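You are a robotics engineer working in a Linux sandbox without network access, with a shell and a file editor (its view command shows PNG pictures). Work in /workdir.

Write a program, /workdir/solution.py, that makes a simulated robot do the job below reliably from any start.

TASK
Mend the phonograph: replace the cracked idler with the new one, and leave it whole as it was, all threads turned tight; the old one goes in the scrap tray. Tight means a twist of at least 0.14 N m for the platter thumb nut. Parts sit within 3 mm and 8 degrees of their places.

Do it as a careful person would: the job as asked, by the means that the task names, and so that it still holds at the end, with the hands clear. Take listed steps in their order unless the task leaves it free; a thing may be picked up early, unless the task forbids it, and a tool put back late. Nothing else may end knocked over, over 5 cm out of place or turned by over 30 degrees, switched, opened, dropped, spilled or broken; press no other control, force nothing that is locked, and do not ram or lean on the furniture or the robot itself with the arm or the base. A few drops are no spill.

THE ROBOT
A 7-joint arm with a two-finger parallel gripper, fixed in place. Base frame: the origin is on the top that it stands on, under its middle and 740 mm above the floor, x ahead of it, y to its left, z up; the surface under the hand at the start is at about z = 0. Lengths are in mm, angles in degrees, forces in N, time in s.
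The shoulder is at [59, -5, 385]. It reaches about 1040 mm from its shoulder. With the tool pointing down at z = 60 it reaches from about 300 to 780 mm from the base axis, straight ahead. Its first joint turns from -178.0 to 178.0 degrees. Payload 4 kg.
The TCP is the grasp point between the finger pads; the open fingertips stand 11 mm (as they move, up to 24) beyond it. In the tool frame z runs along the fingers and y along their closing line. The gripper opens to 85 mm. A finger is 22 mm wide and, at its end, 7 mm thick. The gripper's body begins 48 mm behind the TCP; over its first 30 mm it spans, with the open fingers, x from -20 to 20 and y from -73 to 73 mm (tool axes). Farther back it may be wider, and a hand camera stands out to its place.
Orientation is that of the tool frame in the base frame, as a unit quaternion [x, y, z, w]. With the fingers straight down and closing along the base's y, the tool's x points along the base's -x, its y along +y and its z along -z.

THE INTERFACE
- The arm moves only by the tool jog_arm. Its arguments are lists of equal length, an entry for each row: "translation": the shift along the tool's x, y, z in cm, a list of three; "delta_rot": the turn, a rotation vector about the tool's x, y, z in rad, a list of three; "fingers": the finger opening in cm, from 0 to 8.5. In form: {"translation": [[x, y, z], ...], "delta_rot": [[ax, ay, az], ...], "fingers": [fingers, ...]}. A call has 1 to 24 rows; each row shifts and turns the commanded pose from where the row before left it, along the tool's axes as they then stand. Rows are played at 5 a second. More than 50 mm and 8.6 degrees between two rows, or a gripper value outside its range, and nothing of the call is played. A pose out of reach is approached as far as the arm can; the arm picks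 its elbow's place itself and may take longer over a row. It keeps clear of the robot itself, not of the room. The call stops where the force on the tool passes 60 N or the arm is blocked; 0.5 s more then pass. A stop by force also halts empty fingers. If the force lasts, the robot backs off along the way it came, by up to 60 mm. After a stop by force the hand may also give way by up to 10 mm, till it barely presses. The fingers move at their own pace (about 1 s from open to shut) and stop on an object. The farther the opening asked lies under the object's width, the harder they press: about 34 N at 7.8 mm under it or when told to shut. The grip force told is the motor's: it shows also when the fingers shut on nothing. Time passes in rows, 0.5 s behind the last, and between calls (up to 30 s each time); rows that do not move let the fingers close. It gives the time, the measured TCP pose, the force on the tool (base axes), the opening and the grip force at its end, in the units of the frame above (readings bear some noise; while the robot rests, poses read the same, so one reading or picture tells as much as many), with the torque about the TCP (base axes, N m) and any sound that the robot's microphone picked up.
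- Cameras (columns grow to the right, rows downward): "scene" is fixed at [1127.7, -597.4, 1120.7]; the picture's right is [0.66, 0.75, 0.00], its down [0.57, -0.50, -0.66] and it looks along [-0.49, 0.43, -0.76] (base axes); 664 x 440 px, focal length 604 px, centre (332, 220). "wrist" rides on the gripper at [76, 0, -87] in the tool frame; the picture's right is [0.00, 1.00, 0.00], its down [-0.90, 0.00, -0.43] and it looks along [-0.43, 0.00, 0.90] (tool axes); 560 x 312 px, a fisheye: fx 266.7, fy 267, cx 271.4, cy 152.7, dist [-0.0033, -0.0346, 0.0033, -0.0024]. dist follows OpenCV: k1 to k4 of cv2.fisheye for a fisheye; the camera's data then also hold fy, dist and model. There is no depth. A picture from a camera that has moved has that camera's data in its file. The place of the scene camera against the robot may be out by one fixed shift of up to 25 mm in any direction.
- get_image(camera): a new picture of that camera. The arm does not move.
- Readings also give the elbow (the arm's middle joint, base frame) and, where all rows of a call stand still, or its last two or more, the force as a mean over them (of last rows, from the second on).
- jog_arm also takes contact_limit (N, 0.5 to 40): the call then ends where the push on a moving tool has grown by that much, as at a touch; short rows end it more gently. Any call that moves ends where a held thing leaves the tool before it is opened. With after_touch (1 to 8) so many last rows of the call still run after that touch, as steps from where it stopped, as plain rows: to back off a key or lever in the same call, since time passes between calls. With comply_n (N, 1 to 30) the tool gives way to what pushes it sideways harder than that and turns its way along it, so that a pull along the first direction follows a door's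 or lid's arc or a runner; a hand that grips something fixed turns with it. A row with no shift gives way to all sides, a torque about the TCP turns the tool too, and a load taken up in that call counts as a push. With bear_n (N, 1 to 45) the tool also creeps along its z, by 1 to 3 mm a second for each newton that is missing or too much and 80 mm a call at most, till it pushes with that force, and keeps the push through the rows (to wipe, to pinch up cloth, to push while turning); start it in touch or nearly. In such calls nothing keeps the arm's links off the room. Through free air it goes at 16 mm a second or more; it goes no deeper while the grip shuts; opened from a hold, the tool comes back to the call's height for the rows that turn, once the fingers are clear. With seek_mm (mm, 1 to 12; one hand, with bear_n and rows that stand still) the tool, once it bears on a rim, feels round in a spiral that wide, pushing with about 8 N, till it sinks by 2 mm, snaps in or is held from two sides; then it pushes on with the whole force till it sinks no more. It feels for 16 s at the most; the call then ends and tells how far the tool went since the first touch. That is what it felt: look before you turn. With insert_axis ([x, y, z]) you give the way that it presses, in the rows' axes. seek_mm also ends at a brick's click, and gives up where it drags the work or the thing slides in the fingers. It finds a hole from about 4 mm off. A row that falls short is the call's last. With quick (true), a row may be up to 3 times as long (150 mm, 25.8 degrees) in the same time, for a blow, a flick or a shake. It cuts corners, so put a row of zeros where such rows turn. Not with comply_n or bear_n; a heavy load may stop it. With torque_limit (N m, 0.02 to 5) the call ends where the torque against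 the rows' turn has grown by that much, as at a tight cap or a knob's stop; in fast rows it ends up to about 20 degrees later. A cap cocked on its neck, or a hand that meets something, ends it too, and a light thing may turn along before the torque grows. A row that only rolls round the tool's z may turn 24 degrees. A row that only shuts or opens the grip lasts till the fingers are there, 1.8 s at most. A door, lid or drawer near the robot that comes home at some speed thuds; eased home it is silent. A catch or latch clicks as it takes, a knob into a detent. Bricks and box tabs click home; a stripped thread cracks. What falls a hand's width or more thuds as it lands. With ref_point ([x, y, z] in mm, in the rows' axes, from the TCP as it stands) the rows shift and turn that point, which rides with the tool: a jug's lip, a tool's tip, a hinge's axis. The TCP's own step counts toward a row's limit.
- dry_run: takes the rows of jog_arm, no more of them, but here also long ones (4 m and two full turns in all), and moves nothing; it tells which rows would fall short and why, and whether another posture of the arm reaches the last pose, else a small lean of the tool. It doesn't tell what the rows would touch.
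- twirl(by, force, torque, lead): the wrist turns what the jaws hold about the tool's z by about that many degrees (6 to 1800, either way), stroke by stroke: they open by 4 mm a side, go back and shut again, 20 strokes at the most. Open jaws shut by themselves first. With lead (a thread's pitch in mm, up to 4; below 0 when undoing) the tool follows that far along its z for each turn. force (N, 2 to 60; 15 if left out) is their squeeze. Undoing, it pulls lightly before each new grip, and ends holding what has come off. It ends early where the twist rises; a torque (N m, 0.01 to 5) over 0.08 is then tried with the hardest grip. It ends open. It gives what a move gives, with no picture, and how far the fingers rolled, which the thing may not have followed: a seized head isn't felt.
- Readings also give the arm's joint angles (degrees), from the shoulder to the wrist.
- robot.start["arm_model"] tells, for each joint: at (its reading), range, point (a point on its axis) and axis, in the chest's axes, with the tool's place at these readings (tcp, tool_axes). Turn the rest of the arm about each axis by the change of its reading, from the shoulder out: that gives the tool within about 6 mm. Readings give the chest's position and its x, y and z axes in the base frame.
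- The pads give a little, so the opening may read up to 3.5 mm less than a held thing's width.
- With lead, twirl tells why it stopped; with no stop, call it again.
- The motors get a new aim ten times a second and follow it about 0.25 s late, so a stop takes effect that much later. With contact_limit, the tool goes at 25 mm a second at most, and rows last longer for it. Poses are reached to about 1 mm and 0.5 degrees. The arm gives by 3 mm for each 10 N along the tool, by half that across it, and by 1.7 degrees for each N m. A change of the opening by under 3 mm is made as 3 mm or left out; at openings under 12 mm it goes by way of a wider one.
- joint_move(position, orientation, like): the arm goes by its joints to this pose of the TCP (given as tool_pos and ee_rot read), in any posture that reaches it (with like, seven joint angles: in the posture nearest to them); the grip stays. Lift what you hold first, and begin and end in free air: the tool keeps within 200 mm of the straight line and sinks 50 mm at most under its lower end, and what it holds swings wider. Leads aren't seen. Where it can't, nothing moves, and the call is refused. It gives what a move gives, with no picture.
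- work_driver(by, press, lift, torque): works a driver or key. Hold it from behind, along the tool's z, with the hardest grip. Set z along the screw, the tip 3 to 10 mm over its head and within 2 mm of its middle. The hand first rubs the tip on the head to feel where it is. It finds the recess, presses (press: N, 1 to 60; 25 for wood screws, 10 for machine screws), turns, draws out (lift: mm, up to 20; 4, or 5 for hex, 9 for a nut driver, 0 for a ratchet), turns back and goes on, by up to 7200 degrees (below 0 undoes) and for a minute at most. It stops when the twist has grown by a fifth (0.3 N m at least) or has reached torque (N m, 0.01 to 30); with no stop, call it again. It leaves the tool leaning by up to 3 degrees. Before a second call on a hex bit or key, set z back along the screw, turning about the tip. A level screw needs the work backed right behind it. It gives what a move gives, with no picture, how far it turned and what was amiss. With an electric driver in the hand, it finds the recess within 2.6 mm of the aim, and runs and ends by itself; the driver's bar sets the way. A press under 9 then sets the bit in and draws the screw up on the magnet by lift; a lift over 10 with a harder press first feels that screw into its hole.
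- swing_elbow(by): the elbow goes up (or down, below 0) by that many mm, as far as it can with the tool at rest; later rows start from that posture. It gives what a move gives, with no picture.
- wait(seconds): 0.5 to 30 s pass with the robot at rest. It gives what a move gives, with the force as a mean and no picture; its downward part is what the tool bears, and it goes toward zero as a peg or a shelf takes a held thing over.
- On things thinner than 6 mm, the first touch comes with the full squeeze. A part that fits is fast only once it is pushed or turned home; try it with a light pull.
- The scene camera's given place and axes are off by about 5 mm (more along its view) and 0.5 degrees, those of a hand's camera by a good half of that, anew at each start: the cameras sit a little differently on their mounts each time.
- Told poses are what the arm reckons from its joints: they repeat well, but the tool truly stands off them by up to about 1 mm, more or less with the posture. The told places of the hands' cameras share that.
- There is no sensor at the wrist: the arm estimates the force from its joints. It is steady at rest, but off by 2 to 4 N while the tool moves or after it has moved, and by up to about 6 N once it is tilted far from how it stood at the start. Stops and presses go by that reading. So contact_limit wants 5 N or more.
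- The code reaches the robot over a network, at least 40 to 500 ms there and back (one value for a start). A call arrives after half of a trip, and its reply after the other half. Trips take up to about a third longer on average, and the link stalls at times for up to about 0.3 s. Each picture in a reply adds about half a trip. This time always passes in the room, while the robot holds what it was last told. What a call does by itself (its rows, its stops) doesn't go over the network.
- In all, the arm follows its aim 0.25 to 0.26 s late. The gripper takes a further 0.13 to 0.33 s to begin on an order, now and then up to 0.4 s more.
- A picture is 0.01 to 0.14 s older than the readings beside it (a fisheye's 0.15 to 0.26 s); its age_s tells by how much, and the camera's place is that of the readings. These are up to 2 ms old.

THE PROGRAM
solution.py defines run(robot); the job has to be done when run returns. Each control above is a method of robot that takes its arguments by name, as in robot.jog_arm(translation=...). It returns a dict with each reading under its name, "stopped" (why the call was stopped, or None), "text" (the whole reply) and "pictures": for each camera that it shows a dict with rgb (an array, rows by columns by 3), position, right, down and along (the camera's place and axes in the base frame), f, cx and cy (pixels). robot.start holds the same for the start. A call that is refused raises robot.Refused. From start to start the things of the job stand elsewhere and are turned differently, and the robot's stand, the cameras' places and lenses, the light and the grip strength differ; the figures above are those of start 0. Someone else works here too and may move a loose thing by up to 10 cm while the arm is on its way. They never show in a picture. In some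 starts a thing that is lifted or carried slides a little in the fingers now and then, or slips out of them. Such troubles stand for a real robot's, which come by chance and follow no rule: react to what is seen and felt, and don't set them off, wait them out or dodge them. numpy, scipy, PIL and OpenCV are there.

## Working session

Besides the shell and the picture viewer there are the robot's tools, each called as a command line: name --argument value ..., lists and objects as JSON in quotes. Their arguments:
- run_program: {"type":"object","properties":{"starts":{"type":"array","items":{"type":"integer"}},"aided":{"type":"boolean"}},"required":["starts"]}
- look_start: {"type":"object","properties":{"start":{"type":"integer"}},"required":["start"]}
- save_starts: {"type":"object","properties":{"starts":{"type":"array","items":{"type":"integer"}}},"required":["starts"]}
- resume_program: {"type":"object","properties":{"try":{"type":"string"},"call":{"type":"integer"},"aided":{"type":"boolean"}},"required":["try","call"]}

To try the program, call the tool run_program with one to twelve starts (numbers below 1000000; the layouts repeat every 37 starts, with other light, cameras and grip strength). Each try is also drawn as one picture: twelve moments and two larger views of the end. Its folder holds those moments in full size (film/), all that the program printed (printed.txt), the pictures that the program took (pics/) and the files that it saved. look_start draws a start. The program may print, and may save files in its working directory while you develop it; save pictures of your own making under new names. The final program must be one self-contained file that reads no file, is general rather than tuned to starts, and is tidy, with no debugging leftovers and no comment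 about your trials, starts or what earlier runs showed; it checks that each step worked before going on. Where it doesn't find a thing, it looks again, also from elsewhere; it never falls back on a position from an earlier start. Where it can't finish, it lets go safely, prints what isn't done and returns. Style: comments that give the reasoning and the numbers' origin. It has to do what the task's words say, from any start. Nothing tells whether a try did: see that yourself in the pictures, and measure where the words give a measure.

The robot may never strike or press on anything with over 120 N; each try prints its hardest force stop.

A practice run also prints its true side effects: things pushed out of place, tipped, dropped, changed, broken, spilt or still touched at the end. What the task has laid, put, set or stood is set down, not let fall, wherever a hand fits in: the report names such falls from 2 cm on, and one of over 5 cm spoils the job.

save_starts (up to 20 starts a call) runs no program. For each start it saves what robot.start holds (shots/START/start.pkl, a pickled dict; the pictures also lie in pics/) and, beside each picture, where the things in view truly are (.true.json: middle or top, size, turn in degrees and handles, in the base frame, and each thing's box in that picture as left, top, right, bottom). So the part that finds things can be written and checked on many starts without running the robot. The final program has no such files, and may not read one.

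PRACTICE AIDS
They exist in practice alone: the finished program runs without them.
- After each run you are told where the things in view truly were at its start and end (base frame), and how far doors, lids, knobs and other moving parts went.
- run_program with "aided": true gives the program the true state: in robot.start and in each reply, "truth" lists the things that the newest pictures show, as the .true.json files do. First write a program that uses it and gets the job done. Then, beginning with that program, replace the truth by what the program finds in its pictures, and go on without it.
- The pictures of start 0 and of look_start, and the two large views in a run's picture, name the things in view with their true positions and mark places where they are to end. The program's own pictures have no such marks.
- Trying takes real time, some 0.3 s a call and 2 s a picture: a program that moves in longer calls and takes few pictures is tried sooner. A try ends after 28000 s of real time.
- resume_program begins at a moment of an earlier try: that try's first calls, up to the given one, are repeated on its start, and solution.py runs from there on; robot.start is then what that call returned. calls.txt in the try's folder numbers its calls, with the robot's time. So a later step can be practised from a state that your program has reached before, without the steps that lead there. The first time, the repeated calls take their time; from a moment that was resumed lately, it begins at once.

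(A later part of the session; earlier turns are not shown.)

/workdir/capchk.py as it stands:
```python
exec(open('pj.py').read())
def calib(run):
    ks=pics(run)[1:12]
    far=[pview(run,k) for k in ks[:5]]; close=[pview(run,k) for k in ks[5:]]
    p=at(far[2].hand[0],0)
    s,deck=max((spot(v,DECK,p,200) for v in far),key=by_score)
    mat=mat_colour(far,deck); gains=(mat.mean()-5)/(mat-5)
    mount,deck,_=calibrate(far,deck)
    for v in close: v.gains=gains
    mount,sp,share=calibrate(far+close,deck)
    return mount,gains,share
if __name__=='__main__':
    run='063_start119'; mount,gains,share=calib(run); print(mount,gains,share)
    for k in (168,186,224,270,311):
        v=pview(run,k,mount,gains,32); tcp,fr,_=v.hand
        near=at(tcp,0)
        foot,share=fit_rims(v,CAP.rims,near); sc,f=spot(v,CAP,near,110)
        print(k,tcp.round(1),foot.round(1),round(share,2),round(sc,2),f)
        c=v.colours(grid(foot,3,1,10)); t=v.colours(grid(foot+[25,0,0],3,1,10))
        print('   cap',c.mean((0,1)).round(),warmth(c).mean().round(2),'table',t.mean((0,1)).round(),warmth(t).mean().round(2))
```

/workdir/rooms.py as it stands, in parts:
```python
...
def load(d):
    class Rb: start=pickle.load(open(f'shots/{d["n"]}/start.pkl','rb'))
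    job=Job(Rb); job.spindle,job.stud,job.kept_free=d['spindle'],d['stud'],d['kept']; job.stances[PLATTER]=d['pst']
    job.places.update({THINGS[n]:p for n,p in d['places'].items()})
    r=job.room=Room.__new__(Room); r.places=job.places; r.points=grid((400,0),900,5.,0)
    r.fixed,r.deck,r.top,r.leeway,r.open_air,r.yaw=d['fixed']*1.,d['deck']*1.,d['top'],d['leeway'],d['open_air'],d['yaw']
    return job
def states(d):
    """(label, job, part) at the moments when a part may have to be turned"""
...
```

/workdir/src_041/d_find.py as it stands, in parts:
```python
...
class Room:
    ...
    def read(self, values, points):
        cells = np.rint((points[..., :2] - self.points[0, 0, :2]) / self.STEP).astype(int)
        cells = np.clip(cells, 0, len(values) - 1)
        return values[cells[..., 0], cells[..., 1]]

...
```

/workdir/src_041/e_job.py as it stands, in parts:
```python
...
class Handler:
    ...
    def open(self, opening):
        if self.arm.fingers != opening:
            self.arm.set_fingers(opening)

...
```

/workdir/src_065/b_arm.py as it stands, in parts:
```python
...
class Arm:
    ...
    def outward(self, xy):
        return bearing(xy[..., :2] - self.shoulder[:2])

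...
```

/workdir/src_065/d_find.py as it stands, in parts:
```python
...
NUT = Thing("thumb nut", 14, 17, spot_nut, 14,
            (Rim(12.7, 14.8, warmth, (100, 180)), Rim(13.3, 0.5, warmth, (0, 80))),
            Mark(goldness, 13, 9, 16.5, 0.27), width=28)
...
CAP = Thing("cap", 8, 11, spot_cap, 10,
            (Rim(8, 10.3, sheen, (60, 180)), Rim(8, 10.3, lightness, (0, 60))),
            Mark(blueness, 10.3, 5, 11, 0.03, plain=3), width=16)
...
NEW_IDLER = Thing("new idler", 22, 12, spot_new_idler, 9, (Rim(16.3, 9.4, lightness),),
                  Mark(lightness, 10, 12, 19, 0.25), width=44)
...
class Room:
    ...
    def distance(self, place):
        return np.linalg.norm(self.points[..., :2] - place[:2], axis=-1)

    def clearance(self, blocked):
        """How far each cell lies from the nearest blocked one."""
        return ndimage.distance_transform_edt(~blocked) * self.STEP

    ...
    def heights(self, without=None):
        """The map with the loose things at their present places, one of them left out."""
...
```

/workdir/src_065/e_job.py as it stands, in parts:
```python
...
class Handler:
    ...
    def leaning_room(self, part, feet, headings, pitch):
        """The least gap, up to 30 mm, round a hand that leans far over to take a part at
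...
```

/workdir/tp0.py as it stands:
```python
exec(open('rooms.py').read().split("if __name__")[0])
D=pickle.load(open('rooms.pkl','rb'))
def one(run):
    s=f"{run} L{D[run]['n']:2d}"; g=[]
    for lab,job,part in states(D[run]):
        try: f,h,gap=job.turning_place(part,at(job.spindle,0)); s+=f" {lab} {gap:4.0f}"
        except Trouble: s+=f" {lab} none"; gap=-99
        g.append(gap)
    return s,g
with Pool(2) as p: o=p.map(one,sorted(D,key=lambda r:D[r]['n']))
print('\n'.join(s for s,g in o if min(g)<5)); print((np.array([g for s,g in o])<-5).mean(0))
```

```bash
cd /workdir && cat src/d_find.py; cat src/z_dev.py build.py ed.py
```

```text
# ----------------------------------------------------------------- the things
# Each spot_* function scores a level view for its thing: about 1 where the thing
# stands alone, under 0.5 elsewhere.  The radii are those of the things, with a gap
# where a slanting view shows their sides.

def off_table(rgb):
    return ramp(warmth(rgb), -0.28, -0.16)


def brass(rgb):
    return ramp(warmth(rgb), 0.15, 0.4)


def yellow(rgb):
    return ramp(yellowness(rgb), 0.17, 0.25) * ramp(warmth(rgb), 0.1, 0.2)


def brown(rgb):
    return ramp(redness(rgb), 0.06, 0.16) * (1 - yellow(rgb))


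def sheen(rgb):
    """Sets bare steel off from the table whether it mirrors the sky or the hand."""
    return warmth(rgb) + 0.5 * lightness(rgb)


def spot_deck(rgb, step):
    """The platter's mat, an evenly dark disc on the cream plate, with the deck's red
    case round it; the robot's dark foot has no red near."""
    light = lightness(rgb)
    mat = ring_mean(light, 45, 72, step)
    spread = np.sqrt(np.maximum(ring_mean(light ** 2, 45, 72, step) - mat ** 2, 0))
    red = ring_mean(ramp(redness(rgb), 0.3, 0.5), 90, 190, step)
    return ((ring_mean(light, 86, 100, step) - mat - 1.5 * spread) / 0.7
            + 0.5 * ramp(np.nan_to_num(red), 0, 0.02) - 0.25)


def spot_platter(rgb, step):
    return ring_mean(off_table(rgb), 40, 83, step) - ring_mean(off_table(rgb), 88, 108, step)


def spot_nut(rgb, step):
    return ring_mean(brass(rgb), 0, 11, step) - 1.5 * ring_mean(brass(rgb), 24, 32, step)


def spot_collar(rgb, step):
    """The brass ring at the spindle's foot; the spindle hides a quarter of it."""
    return 1.2 * ring_mean(brass(rgb), 6, 10, step) - 1.5 * ring_mean(brass(rgb), 15, 20, step)


def spot_cap(rgb, step):
    """Where its top mirrors the sky it is nearly as blue as the table, but outshines it."""
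    shine = ring_mean(sheen(rgb), 0, 6, step) - ring_mean(sheen(rgb), 15, 22, step)
    steel = np.maximum(ring_mean(off_table(rgb), 0, 6, step), ramp(shine, 0.1, 0.3))
    return (steel - ring_mean(brass(rgb), 0, 6, step)
            - 1.5 * ring_mean(off_table(rgb), 15, 22, step))


def spot_new_idler(rgb, step):
    """Black and steel but for its bush, with a tyre darker than the table round it."""
    island = (ring_mean(off_table(rgb) - brass(rgb), 9, 19, step)
              - ring_mean(off_table(rgb), 32, 40, step))
    tyre = ring_mean(lightness(rgb), 30, 38, step) - ring_mean(lightness(rgb), 17, 23, step)
    return 0.65 * island + 0.35 * ramp(tyre, 0.1, 0.35)


def spot_old_idler(rgb, step):
    return ring_mean(brown(rgb), 10, 17, step) - ring_mean(brown(rgb), 28, 36, step)


def spot_tray(rgb, step):
    """A yellow 120 x 100 rectangle at any turn.  Its floor may glare nearly white, so pale
    cells count too where its walls are round them.  Cells out of sight or behind the cracked
    idler count for nothing, so the edges that do show fix its place."""
    pale = ramp(rgb[..., :2].min(-1), 185, 215) * off_table(rgb)
    walled = ramp(ring_mean(np.nan_to_num(yellow(rgb)), 0, 65, step), 0.08, 0.16)
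    tray = np.maximum(yellow(rgb), pale * walled)
    votes = np.nan_to_num(tray - (1 - tray) * (1 - brown(rgb))).astype(np.float32)
    cells = grid((0, 0), 80, step, 0)[..., :2]
    shapes = [ramp(abs(cells @ unit(yaw)), 62, 58) * ramp(abs(cells @ unit(yaw + 90)), 52, 48)
              for yaw in range(0, 180, 10)]
    covered = np.max([cv2.filter2D(votes, -1, s / s.sum()) for s in shapes], axis=0)
    return 1.1 * covered - 2 * ring_mean(np.nan_to_num(tray), 90, 105, step)


@dataclass(frozen=True)
class Thing:
    """Sizes in mm, measured in pictures and by touch.  Heights count from its foot."""
    name: str
    radius: float
    height: float
    spot: object
    level: float           # the height at which `spot` looks
    rims: tuple = ()
    mark: Mark = None
    width: float = 0.0     # where the fingers take it
    tips: float = 2.3      # how high the fingertips then stay


MAT = Rim(79.5, 32, darkness, (0, 120))
DECK = Thing("deck", 175, 130, spot_deck, 95, (Rim(MAT.radius, 95, darkness, MAT.arc),))
COLLAR = Thing("collar", 11.5, 5, spot_collar, 5, (Rim(11.5, 5, goldness, (0, 130)),))
TRAY = Thing("scrap tray", 80, 22, spot_tray, 17)
PLATTER = Thing("platter", 85, 48, spot_platter, 32, (MAT,), width=38, tips=34.5)
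NUT = Thing("thumb nut", 14, 17, spot_nut, 14,
            (Rim(12.7, 14.8, warmth, (100, 180)), Rim(13.3, 0.5, warmth, (0, 80))),
            Mark(goldness, 13, 9, 16.5, 0.27), width=28)
# Towards the camera the cap's top borders on its own side, which is only darker.
CAP = Thing("cap", 8, 11, spot_cap, 10,
            (Rim(8, 10.3, sheen, (60, 180)), Rim(8, 10.3, lightness, (0, 60))),
            Mark(blueness, 10.3, 5, 11, 0.03, plain=3), width=16)
# The idlers' rims and marks lie between face and tyre; their bushes stand 2.5 mm higher.
NEW_IDLER = Thing("new idler", 22, 12, spot_new_idler, 9, (Rim(16.3, 9.4, lightness),),
                  Mark(lightness, 10, 12, 19, 0.25), width=44)
OLD_IDLER = Thing("cracked idler", 22, 12, spot_old_idler, 9, (Rim(16, 10, warmth),),
                  Mark(warmth, 9, 12, 19, 0.2), width=44)

TRAY_FLOOR = 4.0
# The height of each part's foot in the whole phonograph.
SEAT = {DECK: 0.0, COLLAR: 58.0, PLATTER: 63.0, NUT: 111.0,
        OLD_IDLER: 63.0, NEW_IDLER: 63.0, CAP: 75.0}
ON_STUD = (OLD_IDLER, NEW_IDLER, CAP)
# How much higher it stands when it is set on top of its pin.
ON_TOP = {PLATTER: 55.5, NUT: 11.0, OLD_IDLER: 19.5, NEW_IDLER: 19.5, CAP: 8.0}


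def spot(view, thing, near, within, allowed=None):
    """The best score for a thing within that distance of `near`, and its foot there."""
    step = float(np.clip(min(thing.radius / 12, within / 60), 1.5, 4))
    points = grid(near, within + thing.radius + 25, step, near[2] + thing.level)
    score = np.nan_to_num(thing.spot(view.colours(points), step))
    score *= np.linalg.norm(points[..., :2] - near[:2], axis=-1) <= within
    if allowed:
        score *= allowed(points)
    score = ndimage.gaussian_filter(np.maximum(score, 0), 0.7)
    best = np.unravel_index(score.argmax(), score.shape)
    return score[best], at(points[best], near[2])


def mat_colour(views, spindle):
    """The mat is grey, so it tells the camera's colour cast and the light's strength."""
    points = grid(spindle, 70, 4, SEAT[PLATTER] + MAT.height)
    radius = np.linalg.norm(points[..., :2] - spindle[:2], axis=-1)
    ring = (radius > 45) & (radius < 70)
    return np.nanmedian([view.colours(points)[ring] for view in views], axis=(0, 1))


def fallen_platter(views, near, mat_light):
    """The foot and axis of the platter however it lies, or None: a circle is fitted to
    the lines of sight that graze the mat, which is the largest patch of dark grey."""
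    points, eyes, rays = grid(near, 260, 2, 70), [np.zeros((0, 3))], [np.zeros((0, 3))]
    for view in views:
        rgb = cv2.GaussianBlur(view.colours(points), (3, 3), 0)
        grey = (abs(warmth(rgb)) < 0.17) & (abs(redness(rgb)) < 0.12)
        dark = lightness(rgb) < mat_light + 0.4
        patches, count = ndimage.label(ndimage.binary_opening(grey & dark, np.ones((7, 7))))
        if count:
            mat = patches == 1 + np.bincount(patches.ravel())[1:].argmax()
            outline = cv2.convexHull(cv2.findNonZero(np.uint8(mat)))
            hull = cv2.fillConvexPoly(np.uint8(mat), outline, 1)
            in_sight = ndimage.minimum_filter(np.isfinite(rgb[..., 0]), 13, mode="constant")
            rays.append(points[mat & in_sight & ~ndimage.binary_erosion(hull)] - view.position)
            eyes.append(np.tile(view.position, (len(rays[-1]), 1)))
    eyes, rays = np.concatenate(eyes), np.concatenate(rays)
    if len(rays) < 200:
        return None
    middle, axis = np.median(eyes + rays, axis=0), UP
    for scale in (20, 5, 1.5):
        middle, axis, spokes = fit_circle(eyes, rays, MAT.radius, middle, axis, scale)
    # Most of the outline has to fit, and two thirds of the circle have to be seen.
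    fitting = spokes[abs(np.linalg.norm(spokes, axis=1) - MAT.radius) < 3]
    sectors = np.unique(np.degrees(np.arctan2(fitting[:, 1], fitting[:, 0])) // 15)
    log("fallen platter", middle, axis, len(fitting) / len(rays), len(sectors))  # DEV
    if len(fitting) < 0.6 * len(rays) or len(sectors) < 16 or not 20 < middle[2] < 180:
        return None
    return middle - MAT.height * axis, axis


def idler_on_edge(views, room, near, mat_light):
    """The foot of the new idler if it stands on its tyre or leans steeply, or None.  It is
    then a patch blacker than the mat that scores 0.27 at least, as does the platter's hub."""
    def black(rgb):
        return ramp(mat_light - lightness(rgb), 0.2, 0.6) * (redness(rgb) < 0.2)

    points = grid(near, 350, 2.5, 20)
    patch = overlay(views, black, points, room.hides)
    score = np.nan_to_num(ring_mean(patch, 0, 23, 2.5) - 2 * ring_mean(patch, 30, 40, 2.5))
    by_hub = room.highest(room.heights(), 25) == PLATTER.height
    score *= room.sample(room.top & (room.leeway > 10) & ~by_hub, points)
    return at(points.reshape(-1, 3)[score.argmax()], 0) if score.max() > 0.2 else None


def idler_pose(views, part, foot):
    """The foot and axis of an idler seen near `foot`, from its rim in several views."""
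    rim, axis = part.rims[0], UP
    for window in (7, 4, 2.5, 2):
        eyes, rays, middle = [], [], foot + rim.height * axis
        for view in views:
            normals, offsets = rim.edges(view, foot, window, axis)
            edge = middle + normals * (rim.radius + offsets)[:, None]
            rays.extend(edge[np.isfinite(offsets)] - view.position)
            eyes.extend([view.position] * (len(rays) - len(eyes)))
        if len(rays) < 60:
            break
        middle, axis, _ = fit_circle(np.array(eyes), np.array(rays), rim.radius,
                                     middle, axis, window / 4)
        foot = middle - rim.height * axis
    return foot, axis


def bush_height(view, foot):
    """How far the new idler's bush stands over its face, by the parallax of its dark bore."""
    face = fit_rims(view, NEW_IDLER.rims, foot)[0] + NEW_IDLER.rims[0].height * UP
    points = grid(face, 4, 0.25, face[2])
    dark = darkness(view.colours(points))
    bore = points[dark > (dark.max() + np.percentile(dark, 30)) / 2].mean(0)
    slant = (face - view.position)[:2] / (view.position - face)[2]
    return (bore - face)[:2] @ slant / (slant @ slant)


def upside_down(views, part, foot):
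    """Turned over, the idler stands on its bush: its face is 2 mm higher, and no bush stands
    2.5 mm over that.  Either is measured to 1 mm only, so both count.  The nut and the cap
    show their 5 mm holes, 0.65 darker at least; their tops vary by 0.1."""
    if part is NEW_IDLER:
        raised = idler_pose(views, part, foot)[0][2] - foot[2]
        log("idler sides", raised, np.mean([bush_height(view, foot) for view in views]))  # DEV
        return raised - np.mean([bush_height(view, foot) for view in views]) > 0.5
    points = grid(foot, 12, 0.5, foot[2] + part.height)
    light = overlay(views, lightness, points)
    depth = np.nan_to_num(ring_mean(light, 4.5, 6, 0.5) - ring_mean(light, 0, 2, 0.5))
    middle = np.linalg.norm(points[..., :2] - foot[:2], axis=-1) < part.radius / 4
    log("hole", depth[middle].max())  # DEV
    return depth[middle].max() > 0.35


def calibrate(views, spindle):
    """Fit the hand camera's mount to the mat's edge as seen from several heights and
    sides.  Returns the mount, the spindle's place and the share of the edge that fits."""
    level = SEAT[PLATTER] + MAT.height
    # How far off the mount may be (mm, rad), the place (free) and the mat's radius.
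    spread = np.r_[4, 4, 8, 0.008, 0.008, 0.008, 1e3, 1e3, 0.5]
    start = values = np.r_[np.zeros(6), spindle[:2], MAT.radius]
    for window in (14, 5, 2.5):
        foot, rays, looked = at(values[6:8], SEAT[PLATTER]), [], 0
        for view in views:
            view.set_mount(values[:6])
            normals, offsets = MAT.edges(view, foot, window)
            edge = at(foot, level) + normals * (MAT.radius + offsets)[:, None]
            rays.append((edge[np.isfinite(offsets)] - view.position) @ view.axes.T)
            looked += len(offsets)

        def misfit(x):
            gaps = []
            for view, own in zip(views, rays):
                view.set_mount(x[:6])
                ways = own @ view.axes
                edge = view.position + ways * (level - view.position[2]) / ways[:, 2:]
                gaps.append(np.linalg.norm(edge[:, :2] - x[6:8], axis=1) - x[8])
            return np.concatenate([(x - start) / spread, *gaps])

        # Unbounded, a camera let down onto the mat would fit any edge.
        fit = optimize.least_squares(misfit, values, bounds=start + np.outer([-4, 4], spread),
                                     loss="soft_l1", f_scale=0.3, x_scale=np.minimum(spread, 4))
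        values = fit.x
    return values[:6], values[6:8], np.sum(np.abs(fit.fun[9:]) < 1) / max(looked, 1)


class Room:
    """A height map of the table: bare top, low things, the deck, and all the rest,
    which counts as tall: the leaflet, the robot's stand, and what lies off the table."""

    STEP, LOW, PLATE, TALL = 5.0, 22.0, 58.0, 300.0
    # The deck as boxes in mm from the spindle, x towards the tonearm (middle, half sizes,
    # top): its case, the motor's shaft with the idler's stud, the spindle, the tonearm.
    BOXES = (((30, 0), (138, 106), PLATE), ((-40, -35), (12, 20), 83),
             ((0, 0), (6, 6), 119), ((130, 0), (12, 86), 122))

    def __init__(self, views, places, scene):
        self.places = places
        self.points = grid((400, 0), 900, self.STEP, 0)
        # One clear sight of the top is enough: in other views something may hide it.
        bare = np.any([cv2.blur((warmth(v.colours(self.points)) < -0.22) * 1.0, (3, 3)) > 0.6
                       for v in views], axis=0)
        # The top also shows under the plate of the robot's stand, which hangs 60 mm over it.
        stand = (self.points[..., 0] <= 115) & (abs(self.points[..., 1] - 40) <= 177)
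        bare &= ~stand

        def misfit(yaw):
            """The deck is turned the way that leaves bare top round it and none within it."""
            outside = self.beyond(self.BOXES[0], yaw)
            return 2 * bare[outside < 0].mean() - bare[(outside > 15) & (outside < 40)].mean()

        self.yaw = min(range(0, 360, 2), key=misfit)
        outside = self.beyond(self.BOXES[0], self.yaw)
        # Seen from aside, the deck hides up to 45 mm of the top round it.
        rest = ~bare & (outside > 45)
        if TRAY in places:
            rest &= self.distance(places[TRAY]) > TRAY.radius + 5
        # No loose part but the tray is 65 mm (13 cells) across.
        tall = ndimage.minimum_filter(rest, 13, mode="nearest")
        tall = ndimage.binary_dilation(tall, np.ones((3, 3)), 10, rest)
        self.deck = np.max([b[2] * (self.beyond(b, self.yaw) < 0) for b in self.BOXES], axis=0)
        self.fixed = np.select([self.deck > 0, tall, ~bare], [self.deck, self.TALL, self.LOW], 0.0)
        # Where things are looked for: the top round the deck, but for the robot's dark foot.
        self.top = ((outside > 0) & ~ndimage.minimum_filter(tall, 5)
                    & (self.distance(np.zeros(2)) > 250))
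        self.leeway = self.clearance(tall)
        # No wall stands on the side from which the scene camera overlooks the table.
        sights = (self.points + s * (scene.position - self.points) for s in np.linspace(0, 1, 50))
        behind = np.any([self.sample(self.leeway > 20, p) for p in sights], axis=0)
        self.open_air = tall & ~behind & ~stand

    def beyond(self, box, yaw):
        """How far each cell lies outside one of the deck's boxes."""
        offsets = (self.points[..., :2] - self.places[DECK][:2]) @ np.c_[unit(yaw), unit(yaw + 90)]
        return np.max(np.abs(offsets - box[0]) - box[1], axis=-1)

    def distance(self, place):
        return np.linalg.norm(self.points[..., :2] - place[:2], axis=-1)

    def clearance(self, blocked):
        """How far each cell lies from the nearest blocked one."""
        return ndimage.distance_transform_edt(~blocked) * self.STEP

    def sample(self, values, points):
        cells = np.rint((points[..., :2] - self.points[0, 0, :2]) / self.STEP).astype(int)
        cells = np.clip(cells, 0, len(values) - 1)
        return values[cells[..., 0], cells[..., 1]]

    def on_table(self, points):
        return self.sample(self.top, points)

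    def hides(self, eye, points):
        """Whether the deck's case or its tonearm stands in a line of sight."""
        hidden = np.zeros(points.shape[:-1], bool)
        for z in (self.PLATE - 1, 105, 120):
            share = (z - points[..., 2:]) / (eye[2] - points[..., 2:])
            passing = points + (eye - points) * share
            hidden |= (points[..., 2] < z) & (self.sample(self.deck, passing) >= z)
        return hidden

    def heights(self, without=None):
        """The map with the loose things at their present places, one of them left out."""
        heights = self.fixed.copy()
        if without in self.places:
            own = self.distance(self.places[without]) < without.radius + 12
            heights[own & (heights <= self.LOW)] = 0
        for thing, foot in self.places.items():
            if thing not in (without, DECK):
                distance = self.distance(foot)
                # The platter is lower round its hub, the tray within its walls.
                tops = np.select([(thing is PLATTER) & (distance > PLATTER.width / 2 + 3),
                                  (thing is TRAY) & (distance < 48)],
                                 [MAT.height, TRAY_FLOOR], thing.height)
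                heights = np.maximum(heights, (foot[2] + tops) * (distance < thing.radius))
        return heights

    def highest(self, heights, radius):
        """For each cell, the highest thing on the table within that distance."""
        cells = 2 * int(radius / self.STEP + 0.5) + 1
        return cv2.dilate(np.where(heights < self.TALL, heights, 0),
                          cv2.getStructuringElement(cv2.MORPH_ELLIPSE, (cells, cells)))


import pickle, time, traceback, warnings
warnings.simplefilter("ignore")
SCENE = [None]; CALLS = [0]; TRUTH = [None]; JOB = [None]; HOOK = [None]
class Spy:
    def __init__(self, robot): self.r = robot; self.start = robot.start; self.Refused = robot.Refused
    def __getattr__(self, name):
        def call(**kw):
            return HOOK[0](real, name, kw) if HOOK[0] else real(**kw)
        def real(**kw):
            CALLS[0] += 1
            reply = getattr(self.r, name)(**kw)
            t = reply.get("text", "")
            if "tool_pos" in reply:
                with open("trace.txt", "a") as o: o.write(f"{CALLS[0]} {name} t={reply['time_s']} p={reply['tool_pos']} j={reply['joint angles']} e={reply['elbow']} f={reply['wrist_force']} m={reply['moment']} w={reply['grip_width']} g={reply['grip_force']} {reply['stopped'] or ''}\n")
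            if "heard" in t: log("HEARD", name, t[t.index("heard"):][:40].replace("\n", " "))
            if reply.get("stopped") and "contact_limit" not in kw and name != "twirl": log("STOPPED", name, reply["stopped"])
            TRUTH[:] = [reply.get("truth")]
            if CALLS[0] > 1100: raise RuntimeError("too many calls")
            if name == "get_image" and "truth" in reply:
                log("   truth", [(x["name"].split()[-2:], x.get("centre", x.get("top")), x.get("tilt")) for x in reply["truth"] if "deck" not in x["name"] and "leaflet" not in x["name"]])
            return reply
        return call
def log(*a):
    f = lambda x: str(np.round(np.asarray(x, float), 2).tolist()) if isinstance(x, (np.ndarray, float, np.floating)) else str(x)
    with open("log.txt", "a") as o: o.write(f"{CALLS[0]:3d} " + " ".join(map(f, a)) + "\n")
def mark(name, job):
    JOB[:] = [job]
    log("==", name, "t=", job.arm.reply["time_s"])
    d = {k: v for k, v in job.__dict__.items() if k not in ("robot", "arm", "room", "places", "hold", "stances", "losses", "scene")}
    d["scene_eye"] = job.scene.position; d["lost"] = {t.name: p.place for t, p in job.losses.items()}
    d["stances"] = {t.name: p for t, p in job.stances.items()}; d["leeway"] = job.room and job.room.leeway.astype(np.int16); d["yaw"] = job.room and job.room.yaw
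    d["places"] = {t.name: p for t, p in job.places.items()}
    d["hold"] = job.hold and (job.hold.part.name, job.hold.pitch, job.hold.offset, job.hold.seen)
    d["fixed"] = job.room and job.room.fixed.astype(np.int16); d["top"] = job.room and job.room.top
    d["arm"] = {k: v for k, v in job.arm.__dict__.items() if k not in ("robot", "reply")}
    d["arm"]["reply"] = {k: v for k, v in job.arm.reply.items() if k != "pictures"}
    import zlib
    open(f"state_{CALLS[0]}.bin", "wb").write(zlib.compress(pickle.dumps(d)))
def restore(robot, blob, calls):
    import zlib, base64
    d = pickle.loads(zlib.decompress(base64.b64decode(blob))); CALLS[0] = calls
    T = {t.name: t for t in globals().values() if isinstance(t, Thing)}
    job = Job.__new__(Job); job.troubled = False; job.__dict__.update(d); job.robot = robot
    job.arm = Arm.__new__(Arm); job.arm.__dict__.update(d["arm"]); job.arm.robot = robot; job.arm.snaps = 0
    job.places = {T[n]: p for n, p in d["places"].items()}
    job.scene = type('S', (), dict(position=d.get('scene_eye', SCENE[0])))
    job.losses = {T[n]: Loss(p) for n, p in d.get('lost', {}).items()}; JOB[:] = [job]
    job.stances = {T[n]: p for n, p in d["stances"].items()}
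    job.hold = d["hold"] and Hold(T[d["hold"][0]], *d["hold"][1:])
    job.room = Room.__new__(Room); job.room.places = job.places; job.room.fixed = d["fixed"].astype(float); job.room.top = d.get("top", job.room.fixed < 100)
    job.room.leeway = d["leeway"].astype(float); job.room.yaw = d["yaw"]
    job.room.points = grid((400, 0), 900, Room.STEP, 0)
    r = job.room; r.open_air = ~np.any([r.sample(r.leeway > 20, r.points + s * (job.scene.position - r.points)) for s in np.linspace(0, 1, 50)], axis=0) & (r.leeway == 0)
    r.open_air &= ~((r.points[..., 0] <= 115) & (abs(r.points[..., 1] - 40) <= 177))
    r.top &= r.distance(np.zeros(2)) > 250
    job.room.deck = np.where((job.room.fixed > 30) & (job.room.fixed < 200), job.room.fixed, 0)
    return job
def keep(job, view):
    open(f"view_{CALLS[0]}.bin", "wb").write(pickle.dumps(dict(pic={k: (cv2.imencode(".png", np.asarray(v, np.uint8))[1].tobytes() if k == "rgb" else v) for k, v in view.lens.items()}, mount=job.mount, gains=job.gains, hand=view.hand, truth=TRUTH[0], hold=job.hold and (job.hold.part.name, job.hold.pitch, job.hold.offset), places={t.name: p for t, p in job.places.items()})))
def dump_room(job):
    H = job.room.heights(); cv2.imwrite("room.png", cv2.applyColorMap((np.sqrt(H / 300) * 255).astype(np.uint8), cv2.COLORMAP_JET)[::-1, ::-1])
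_run = run
def run(robot):
    try: _run(Spy(robot))
    except Exception: log(traceback.format_exc()); print("EXC", traceback.format_exc()[-300:])
import sys,re,base64
# build.py final | dev [extra python text] | resume run call file
src=''.join(open(f'src/{n}.py').read() for n in ('a_head','b_arm','c_view','d_find','e_job'))
mode=sys.argv[1]
if mode=='final':
    src=''.join(l for l in src.splitlines(True) if not l.rstrip().endswith('# DEV'))
else:
    src+=open('src/z_dev.py').read()
    if mode=='dev': src+='\n'+'\n'.join(sys.argv[2:])+'\n'
    else:
        blob=base64.b64encode(open(f'runs/{sys.argv[2]}/state_{sys.argv[3]}.bin','rb').read()).decode()
        src+='\n'+open(sys.argv[4]).read()+f'\ndef _run(robot): experiment(restore(robot,"{blob}",{sys.argv[3]}))\n'
open('solution.py','w').write(src); compile(src,'solution.py','exec')
A='src/a_head.py';B='src/b_arm.py';C='src/c_view.py';D='src/d_find.py';J='src/e_job.py'
def sub(f,a,b):
    s=open(f).read(); assert s.count(a)==1,(f,a,s.count(a)); open(f,'w').write(s.replace(a,b))
def between(f,a,b,new):
    s=open(f).read(); assert s.count(a)==1,(a,s.count(a)); i=s.index(a); k=s.index(b,i+1); open(f,'w').write(s[:i]+new+s[k:])
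```

```bash
cd /workdir && python build.py dev && sed -i 's/open(.rooms.py.).read().split("if __name__")\[0\]/open("rooms.py").read().rsplit("if __name__",1)[0]/' tp0.py && time python tp0.py; python build.py final; cat exp_turn.py; cat lg.sh; cat chk.sh
```

```text
065_start149 L 1 nut0  -10 cap0   12 idler   -6 nut1  -10
062_start113 L 2 nut0   13 cap0   30 idler  -15 nut1   13
065_start150 L 2 nut0   13 cap0   30 idler  -15 nut1   13
063_start116 L 5 nut0   11 cap0   30 idler  -16 nut1   11
065_start153 L 5 nut0   11 cap0   30 idler  -17 nut1   11
063_start117 L 6 nut0  -25 cap0    5 idler  -10 nut1  -25
061_start118 L 7 nut0   30 cap0   20 idler  -10 nut1   30
065_start155 L 7 nut0   30 cap0   21 idler  -10 nut1   30
063_start119 L 8 nut0  -32 cap0    0 idler  -42 nut1  -32
061_start232 L10 nut0   30 cap0   29 idler   -9 nut1   30
063_start123 L12 nut0   23 cap0    2 idler    0 nut1   23
066_start160 L12 nut0   30 cap0    5 idler    0 nut1   30
063_start125 L14 nut0   10 cap0   29 idler  -21 nut1   10
061_start126 L15 nut0   30 cap0   30 idler    1 nut1   30
066_start163 L15 nut0   30 cap0   30 idler    0 nut1   30
061_start127 L16 nut0   30 cap0  -10 idler  -60 nut1   30
066_start164 L16 nut0   30 cap0  -10 idler  -26 nut1   30
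063_start128 L17 nut0   30 cap0    7 idler  -15 nut1   30
066_start165 L17 nut0   30 cap0    5 idler  -15 nut1   30
063_start131 L20 nut0   30 cap0   21 idler  -10 nut1   30
066_start168 L20 nut0  -30 cap0    5 idler  -35 nut1  -25
064_start133 L22 nut0    8 cap0   29 idler  -10 nut1    8
061_start134 L23 nut0    5 cap0   -2 idler    0 nut1    5
061_start100 L26 nut0   30 cap0   20 idler    2 nut1   30
064_start137 L26 nut0   30 cap0   27 idler    1 nut1   30
062_start102 L28 nut0    5 cap0   16 idler  -20 nut1    5
064_start139 L28 nut0    1 cap0   30 idler    1 nut1    1
062_start104 L30 nut0    0 cap0   30 idler  -10 nut1    0
064_start141 L30 nut0    0 cap0   30 idler   -6 nut1    5
061_start107 L33 nut0   29 cap0   30 idler   -5 nut1   29
064_start144 L33 nut0   -6 cap0  -25 idler  -35 nut1   -6
064_start145 L34 nut0   -1 cap0  -20 idler  -23 nut1   -1
[0.06944444 0.05555556 0.31944444 0.06944444]
# dev only: turns parts over on purpose, then lets the search set them right
def state(job, part, label):
    if job.arm.aim[2] < 110: job.rise(110 - job.arm.aim[2])
    job.look(); t = [x for x in TRUTH[0] or [] if x["name"].endswith(part.name) and "centre" in x]
    log("STATE", label, part.name, t and (t[0]["centre"], t[0]["tilt"]))
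def upset(job, part, quarters):
    job.pick(part)
    foot, heading, gap = job.turning_place(part, job.held_foot())
    job.carry(foot + 25 * UP, heading); job.lower(-5); job.let_go(0); foot = job.places[part]
    job.open(part.width + 12)
    for q in range(quarters):
        job.tip_over(part, foot, heading, q); job.untwist(); job.travel(at(foot, 90), heading); state(job, part, f'quarter {q}')
    mark("upset", job)
    job.search(part); state(job, part, "set right")
def _run(robot):
    job = Job(robot); JOB[:] = [job]; job.survey(); mark("surveyed", job)
    def test(part, q):
        try: upset(job, part, q)
        except Trouble as e:
            log("TROUBLE", e); mark("trouble", job); job.look(); job.arm.resync(); job.hold = None; job.open(OPEN); job.rise(max(200 - job.arm.aim[2], 0))
    job.perform(lambda: job.clear_away(NUT)); test(NUT, 2)
    for step in (lambda: job.clear_away(PLATTER), job.find_stud, lambda: job.clear_away(CAP)): job.perform(step)
    test(CAP, 2); test(CAP, 2); test(NEW_IDLER, 2)
#!/bin/bash
# lg.sh run [from] [to]
grep -v truth runs/$1/log.txt | sed 's/stopped in row \([0-9]*\): \(.\{0,40\}\).*/STOP\1 \2/' | awk -v a=${2:-0} -v b=${3:-9999} '($1+0)>=a && ($1+0)<=b' | cut -c1-${W:-170}
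#!/bin/bash
# chk.sh NNN : twist and felt tops of a dev batch
for d in runs/$1_start*; do echo -n "${d##*_start}: twist $(grep -h 'twist held' $d/log.txt | awk '{printf "%s ", $4}') tops $(grep -h ' top \[' $d/log.txt | sed 's/.*top \[[^,]*, [^,]*, \([^]]*\)\].*/\1/' | tr '\n' ' ') $(grep -c 'heard: snap' $d/log.txt) snap; "; echo; done
real	0m28.579s
user	0m52.815s
sys	0m2.105s
```

```bash
cd /workdir && python build.py dev && cat > tp4.py <<'E'
exec(open("rooms.py").read().rsplit("if __name__",1)[0])
D=pickle.load(open('rooms.pkl','rb'))
SW={CAP:(45,25,-23),NUT:(55,15,-33),NEW_IDLER:(55,15,-33)}
def best(job,part,rolls,rmax=700,spare=25):
    arm,room=job.arm,job.room
    reach=room.distance(arm.shoulder); free=room.clearance(room.heights(part)>0)
    usable=(reach>340)&(reach<rmax)&(free>part.radius+spare)
    feet=room.points[usable]
    if not len(feet): return -99,-99
    H=arm.outward(feet)+np.c_[rolls]
    G=[]
    for p in SW[part]:
        g=job.leaning_room(part,feet,H,p)
        for z in (20,100):
            w=np.stack([feet[:,0]-arm.hand_length*np.sin(np.radians(p))*np.cos(np.radians(H)),feet[:,1]-arm.hand_length*np.sin(np.radians(p))*np.sin(np.radians(H)),z+arm.hand_length*np.cos(np.radians(p))+0*H],-1)
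            d=np.linalg.norm(w-arm.shoulder,axis=-1); g=np.where((d>=arm.spans[0])&(d<=arm.spans[1]),g,-99)
        G.append(g)
    small=np.minimum(G[1],G[2]).max(0)
    return np.minimum(G[0].max(0),small).max(), small.max()
R1=[-120,-105,-90,-75,75,90,105,120]; R2=[-135,-120,-105,-90,-75,-60,60,75,90,105,120,135]
def one(run):
    s=f"{run} L{D[run]['n']:2d}"; g=[]
    for lab,job,part in states(D[run]):
        a=best(job,part,R1); b=best(job,part,R2); c=best(job,part,R2,780)
        s+=f" {lab} {a[0]:3.0f}/{b[0]:3.0f}/{c[0]:3.0f} ({b[1]:3.0f})"; g.append((a[0],b[0],c[0]))
    return s,g
with Pool(2) as p: o=p.map(one,sorted(D,key=lambda r:D[r]['n']))
print('\n'.join(s for s,g in o if np.min(g)<10)); print((np.array([g for s,g in o])<-5).mean(0)); print((np.array([g for s,g in o])<5).mean(0))
j=load(next(iter(D.values()))); print(j.arm.hand_length,j.arm.spans,j.robot.start['arm_model']['range'])
E
time python tp4.py; python build.py final
```

```text
065_start149 L 1 nut0 -10/  4/  4 ( 15) cap0  12/ 12/ 12 ( 15) idler  -9/  4/  4 ( 16) nut1  -5/  4/  4 ( 15)
063_start117 L 6 nut0  -2/ 15/ 15 ( 30) cap0   5/ 19/ 19 ( 30) idler  -5/ 14/ 14 ( 30) nut1   2/ 15/ 15 ( 30)
063_start119 L 8 nut0   0/  8/  8 ( 25) cap0   5/  5/  5 ( 21) idler  -6/ -5/ -5 (  1) nut1   0/  8/  8 ( 25)
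061_start127 L16 nut0  30/ 30/ 30 ( 30) cap0  -4/ -4/ -4 ( -4) idler -15/-15/-15 ( -9) nut1  30/ 30/ 30 ( 30)
066_start164 L16 nut0  30/ 30/ 30 ( 30) cap0 -10/ -9/ -9 ( -5) idler  -3/ -3/ -3 (  3) nut1  30/ 30/ 30 ( 30)
066_start168 L20 nut0 -10/ -5/ -5 ( 29) cap0   7/  7/  7 ( 25) idler -20/-19/-19 (  7) nut1 -10/ -5/ -5 ( 29)
061_start134 L23 nut0  30/ 30/ 30 ( 30) cap0   9/ 15/ 15 ( 15) idler   7/ 20/ 20 ( 20) nut1  30/ 30/ 30 ( 30)
062_start102 L28 nut0  30/ 30/ 30 ( 30) cap0  18/ 23/ 23 ( 30) idler   3/  3/  3 ( 18) nut1  30/ 30/ 30 ( 30)
064_start144 L33 nut0  -6/ -6/ -6 (  0) cap0 -10/ -5/ -5 ( -5) idler -28/-19/-19 (-15) nut1  -6/ -6/ -6 (  0)
064_start145 L34 nut0  30/ 30/ 30 ( 30) cap0   8/ 19/ 19 ( 19) idler -11/ 12/ 12 ( 15) nut1  30/ 30/ 30 ( 30)
[[0.04166667 0.01388889 0.01388889]
 [0.02777778 0.01388889 0.01388889]
 [0.08333333 0.04166667 0.04166667]
 [0.02777778 0.01388889 0.01388889]]
[[0.06944444 0.04166667 0.04166667]
 [0.04166667 0.04166667 0.04166667]
 [0.125      0.09722222 0.09722222]
 [0.06944444 0.04166667 0.04166667]]
309.50008077543373 [254.1459131  722.01014551] [[-175.0, 175.0], [-126.0, 126.0], [-175.0, 175.0], [2.0, 145.0], [-175.0, 175.0], [-117.0, 117.0], [-175.0, 175.0]]
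real	1m26.666s
user	2m45.238s
sys	0m5.341s
```

```bash
cd /workdir && python build.py dev && cat > tp5.py <<'E'
exec(open("rooms.py").read().rsplit("if __name__",1)[0])
D=pickle.load(open('rooms.pkl','rb'))
ims=[]
for run in ('061_start127','066_start168','064_start144','063_start119'):
    for lab,job,part in states(D[run]):
        if lab!='idler': continue
        r=job.room; H=r.heights(part); im=cv2.applyColorMap((np.sqrt(H/300)*255).astype(np.uint8),cv2.COLORMAP_JET)
        im[r.open_air]=(200,200,200); reach=r.distance(job.arm.shoulder)
        im[(abs(reach-340)<3)|(abs(reach-700)<3)]=(255,255,255)
        im=im[::-1,::-1][60:290,50:310]; ims.append(cv2.resize(im,None,fx=2.4,fy=2.4,interpolation=cv2.INTER_NEAREST))
cv2.imwrite('m.png',np.vstack([np.hstack(ims[:2]),np.hstack(ims[2:])]))
E
python tp5.py; python build.py final
```

```text
(no output)
```

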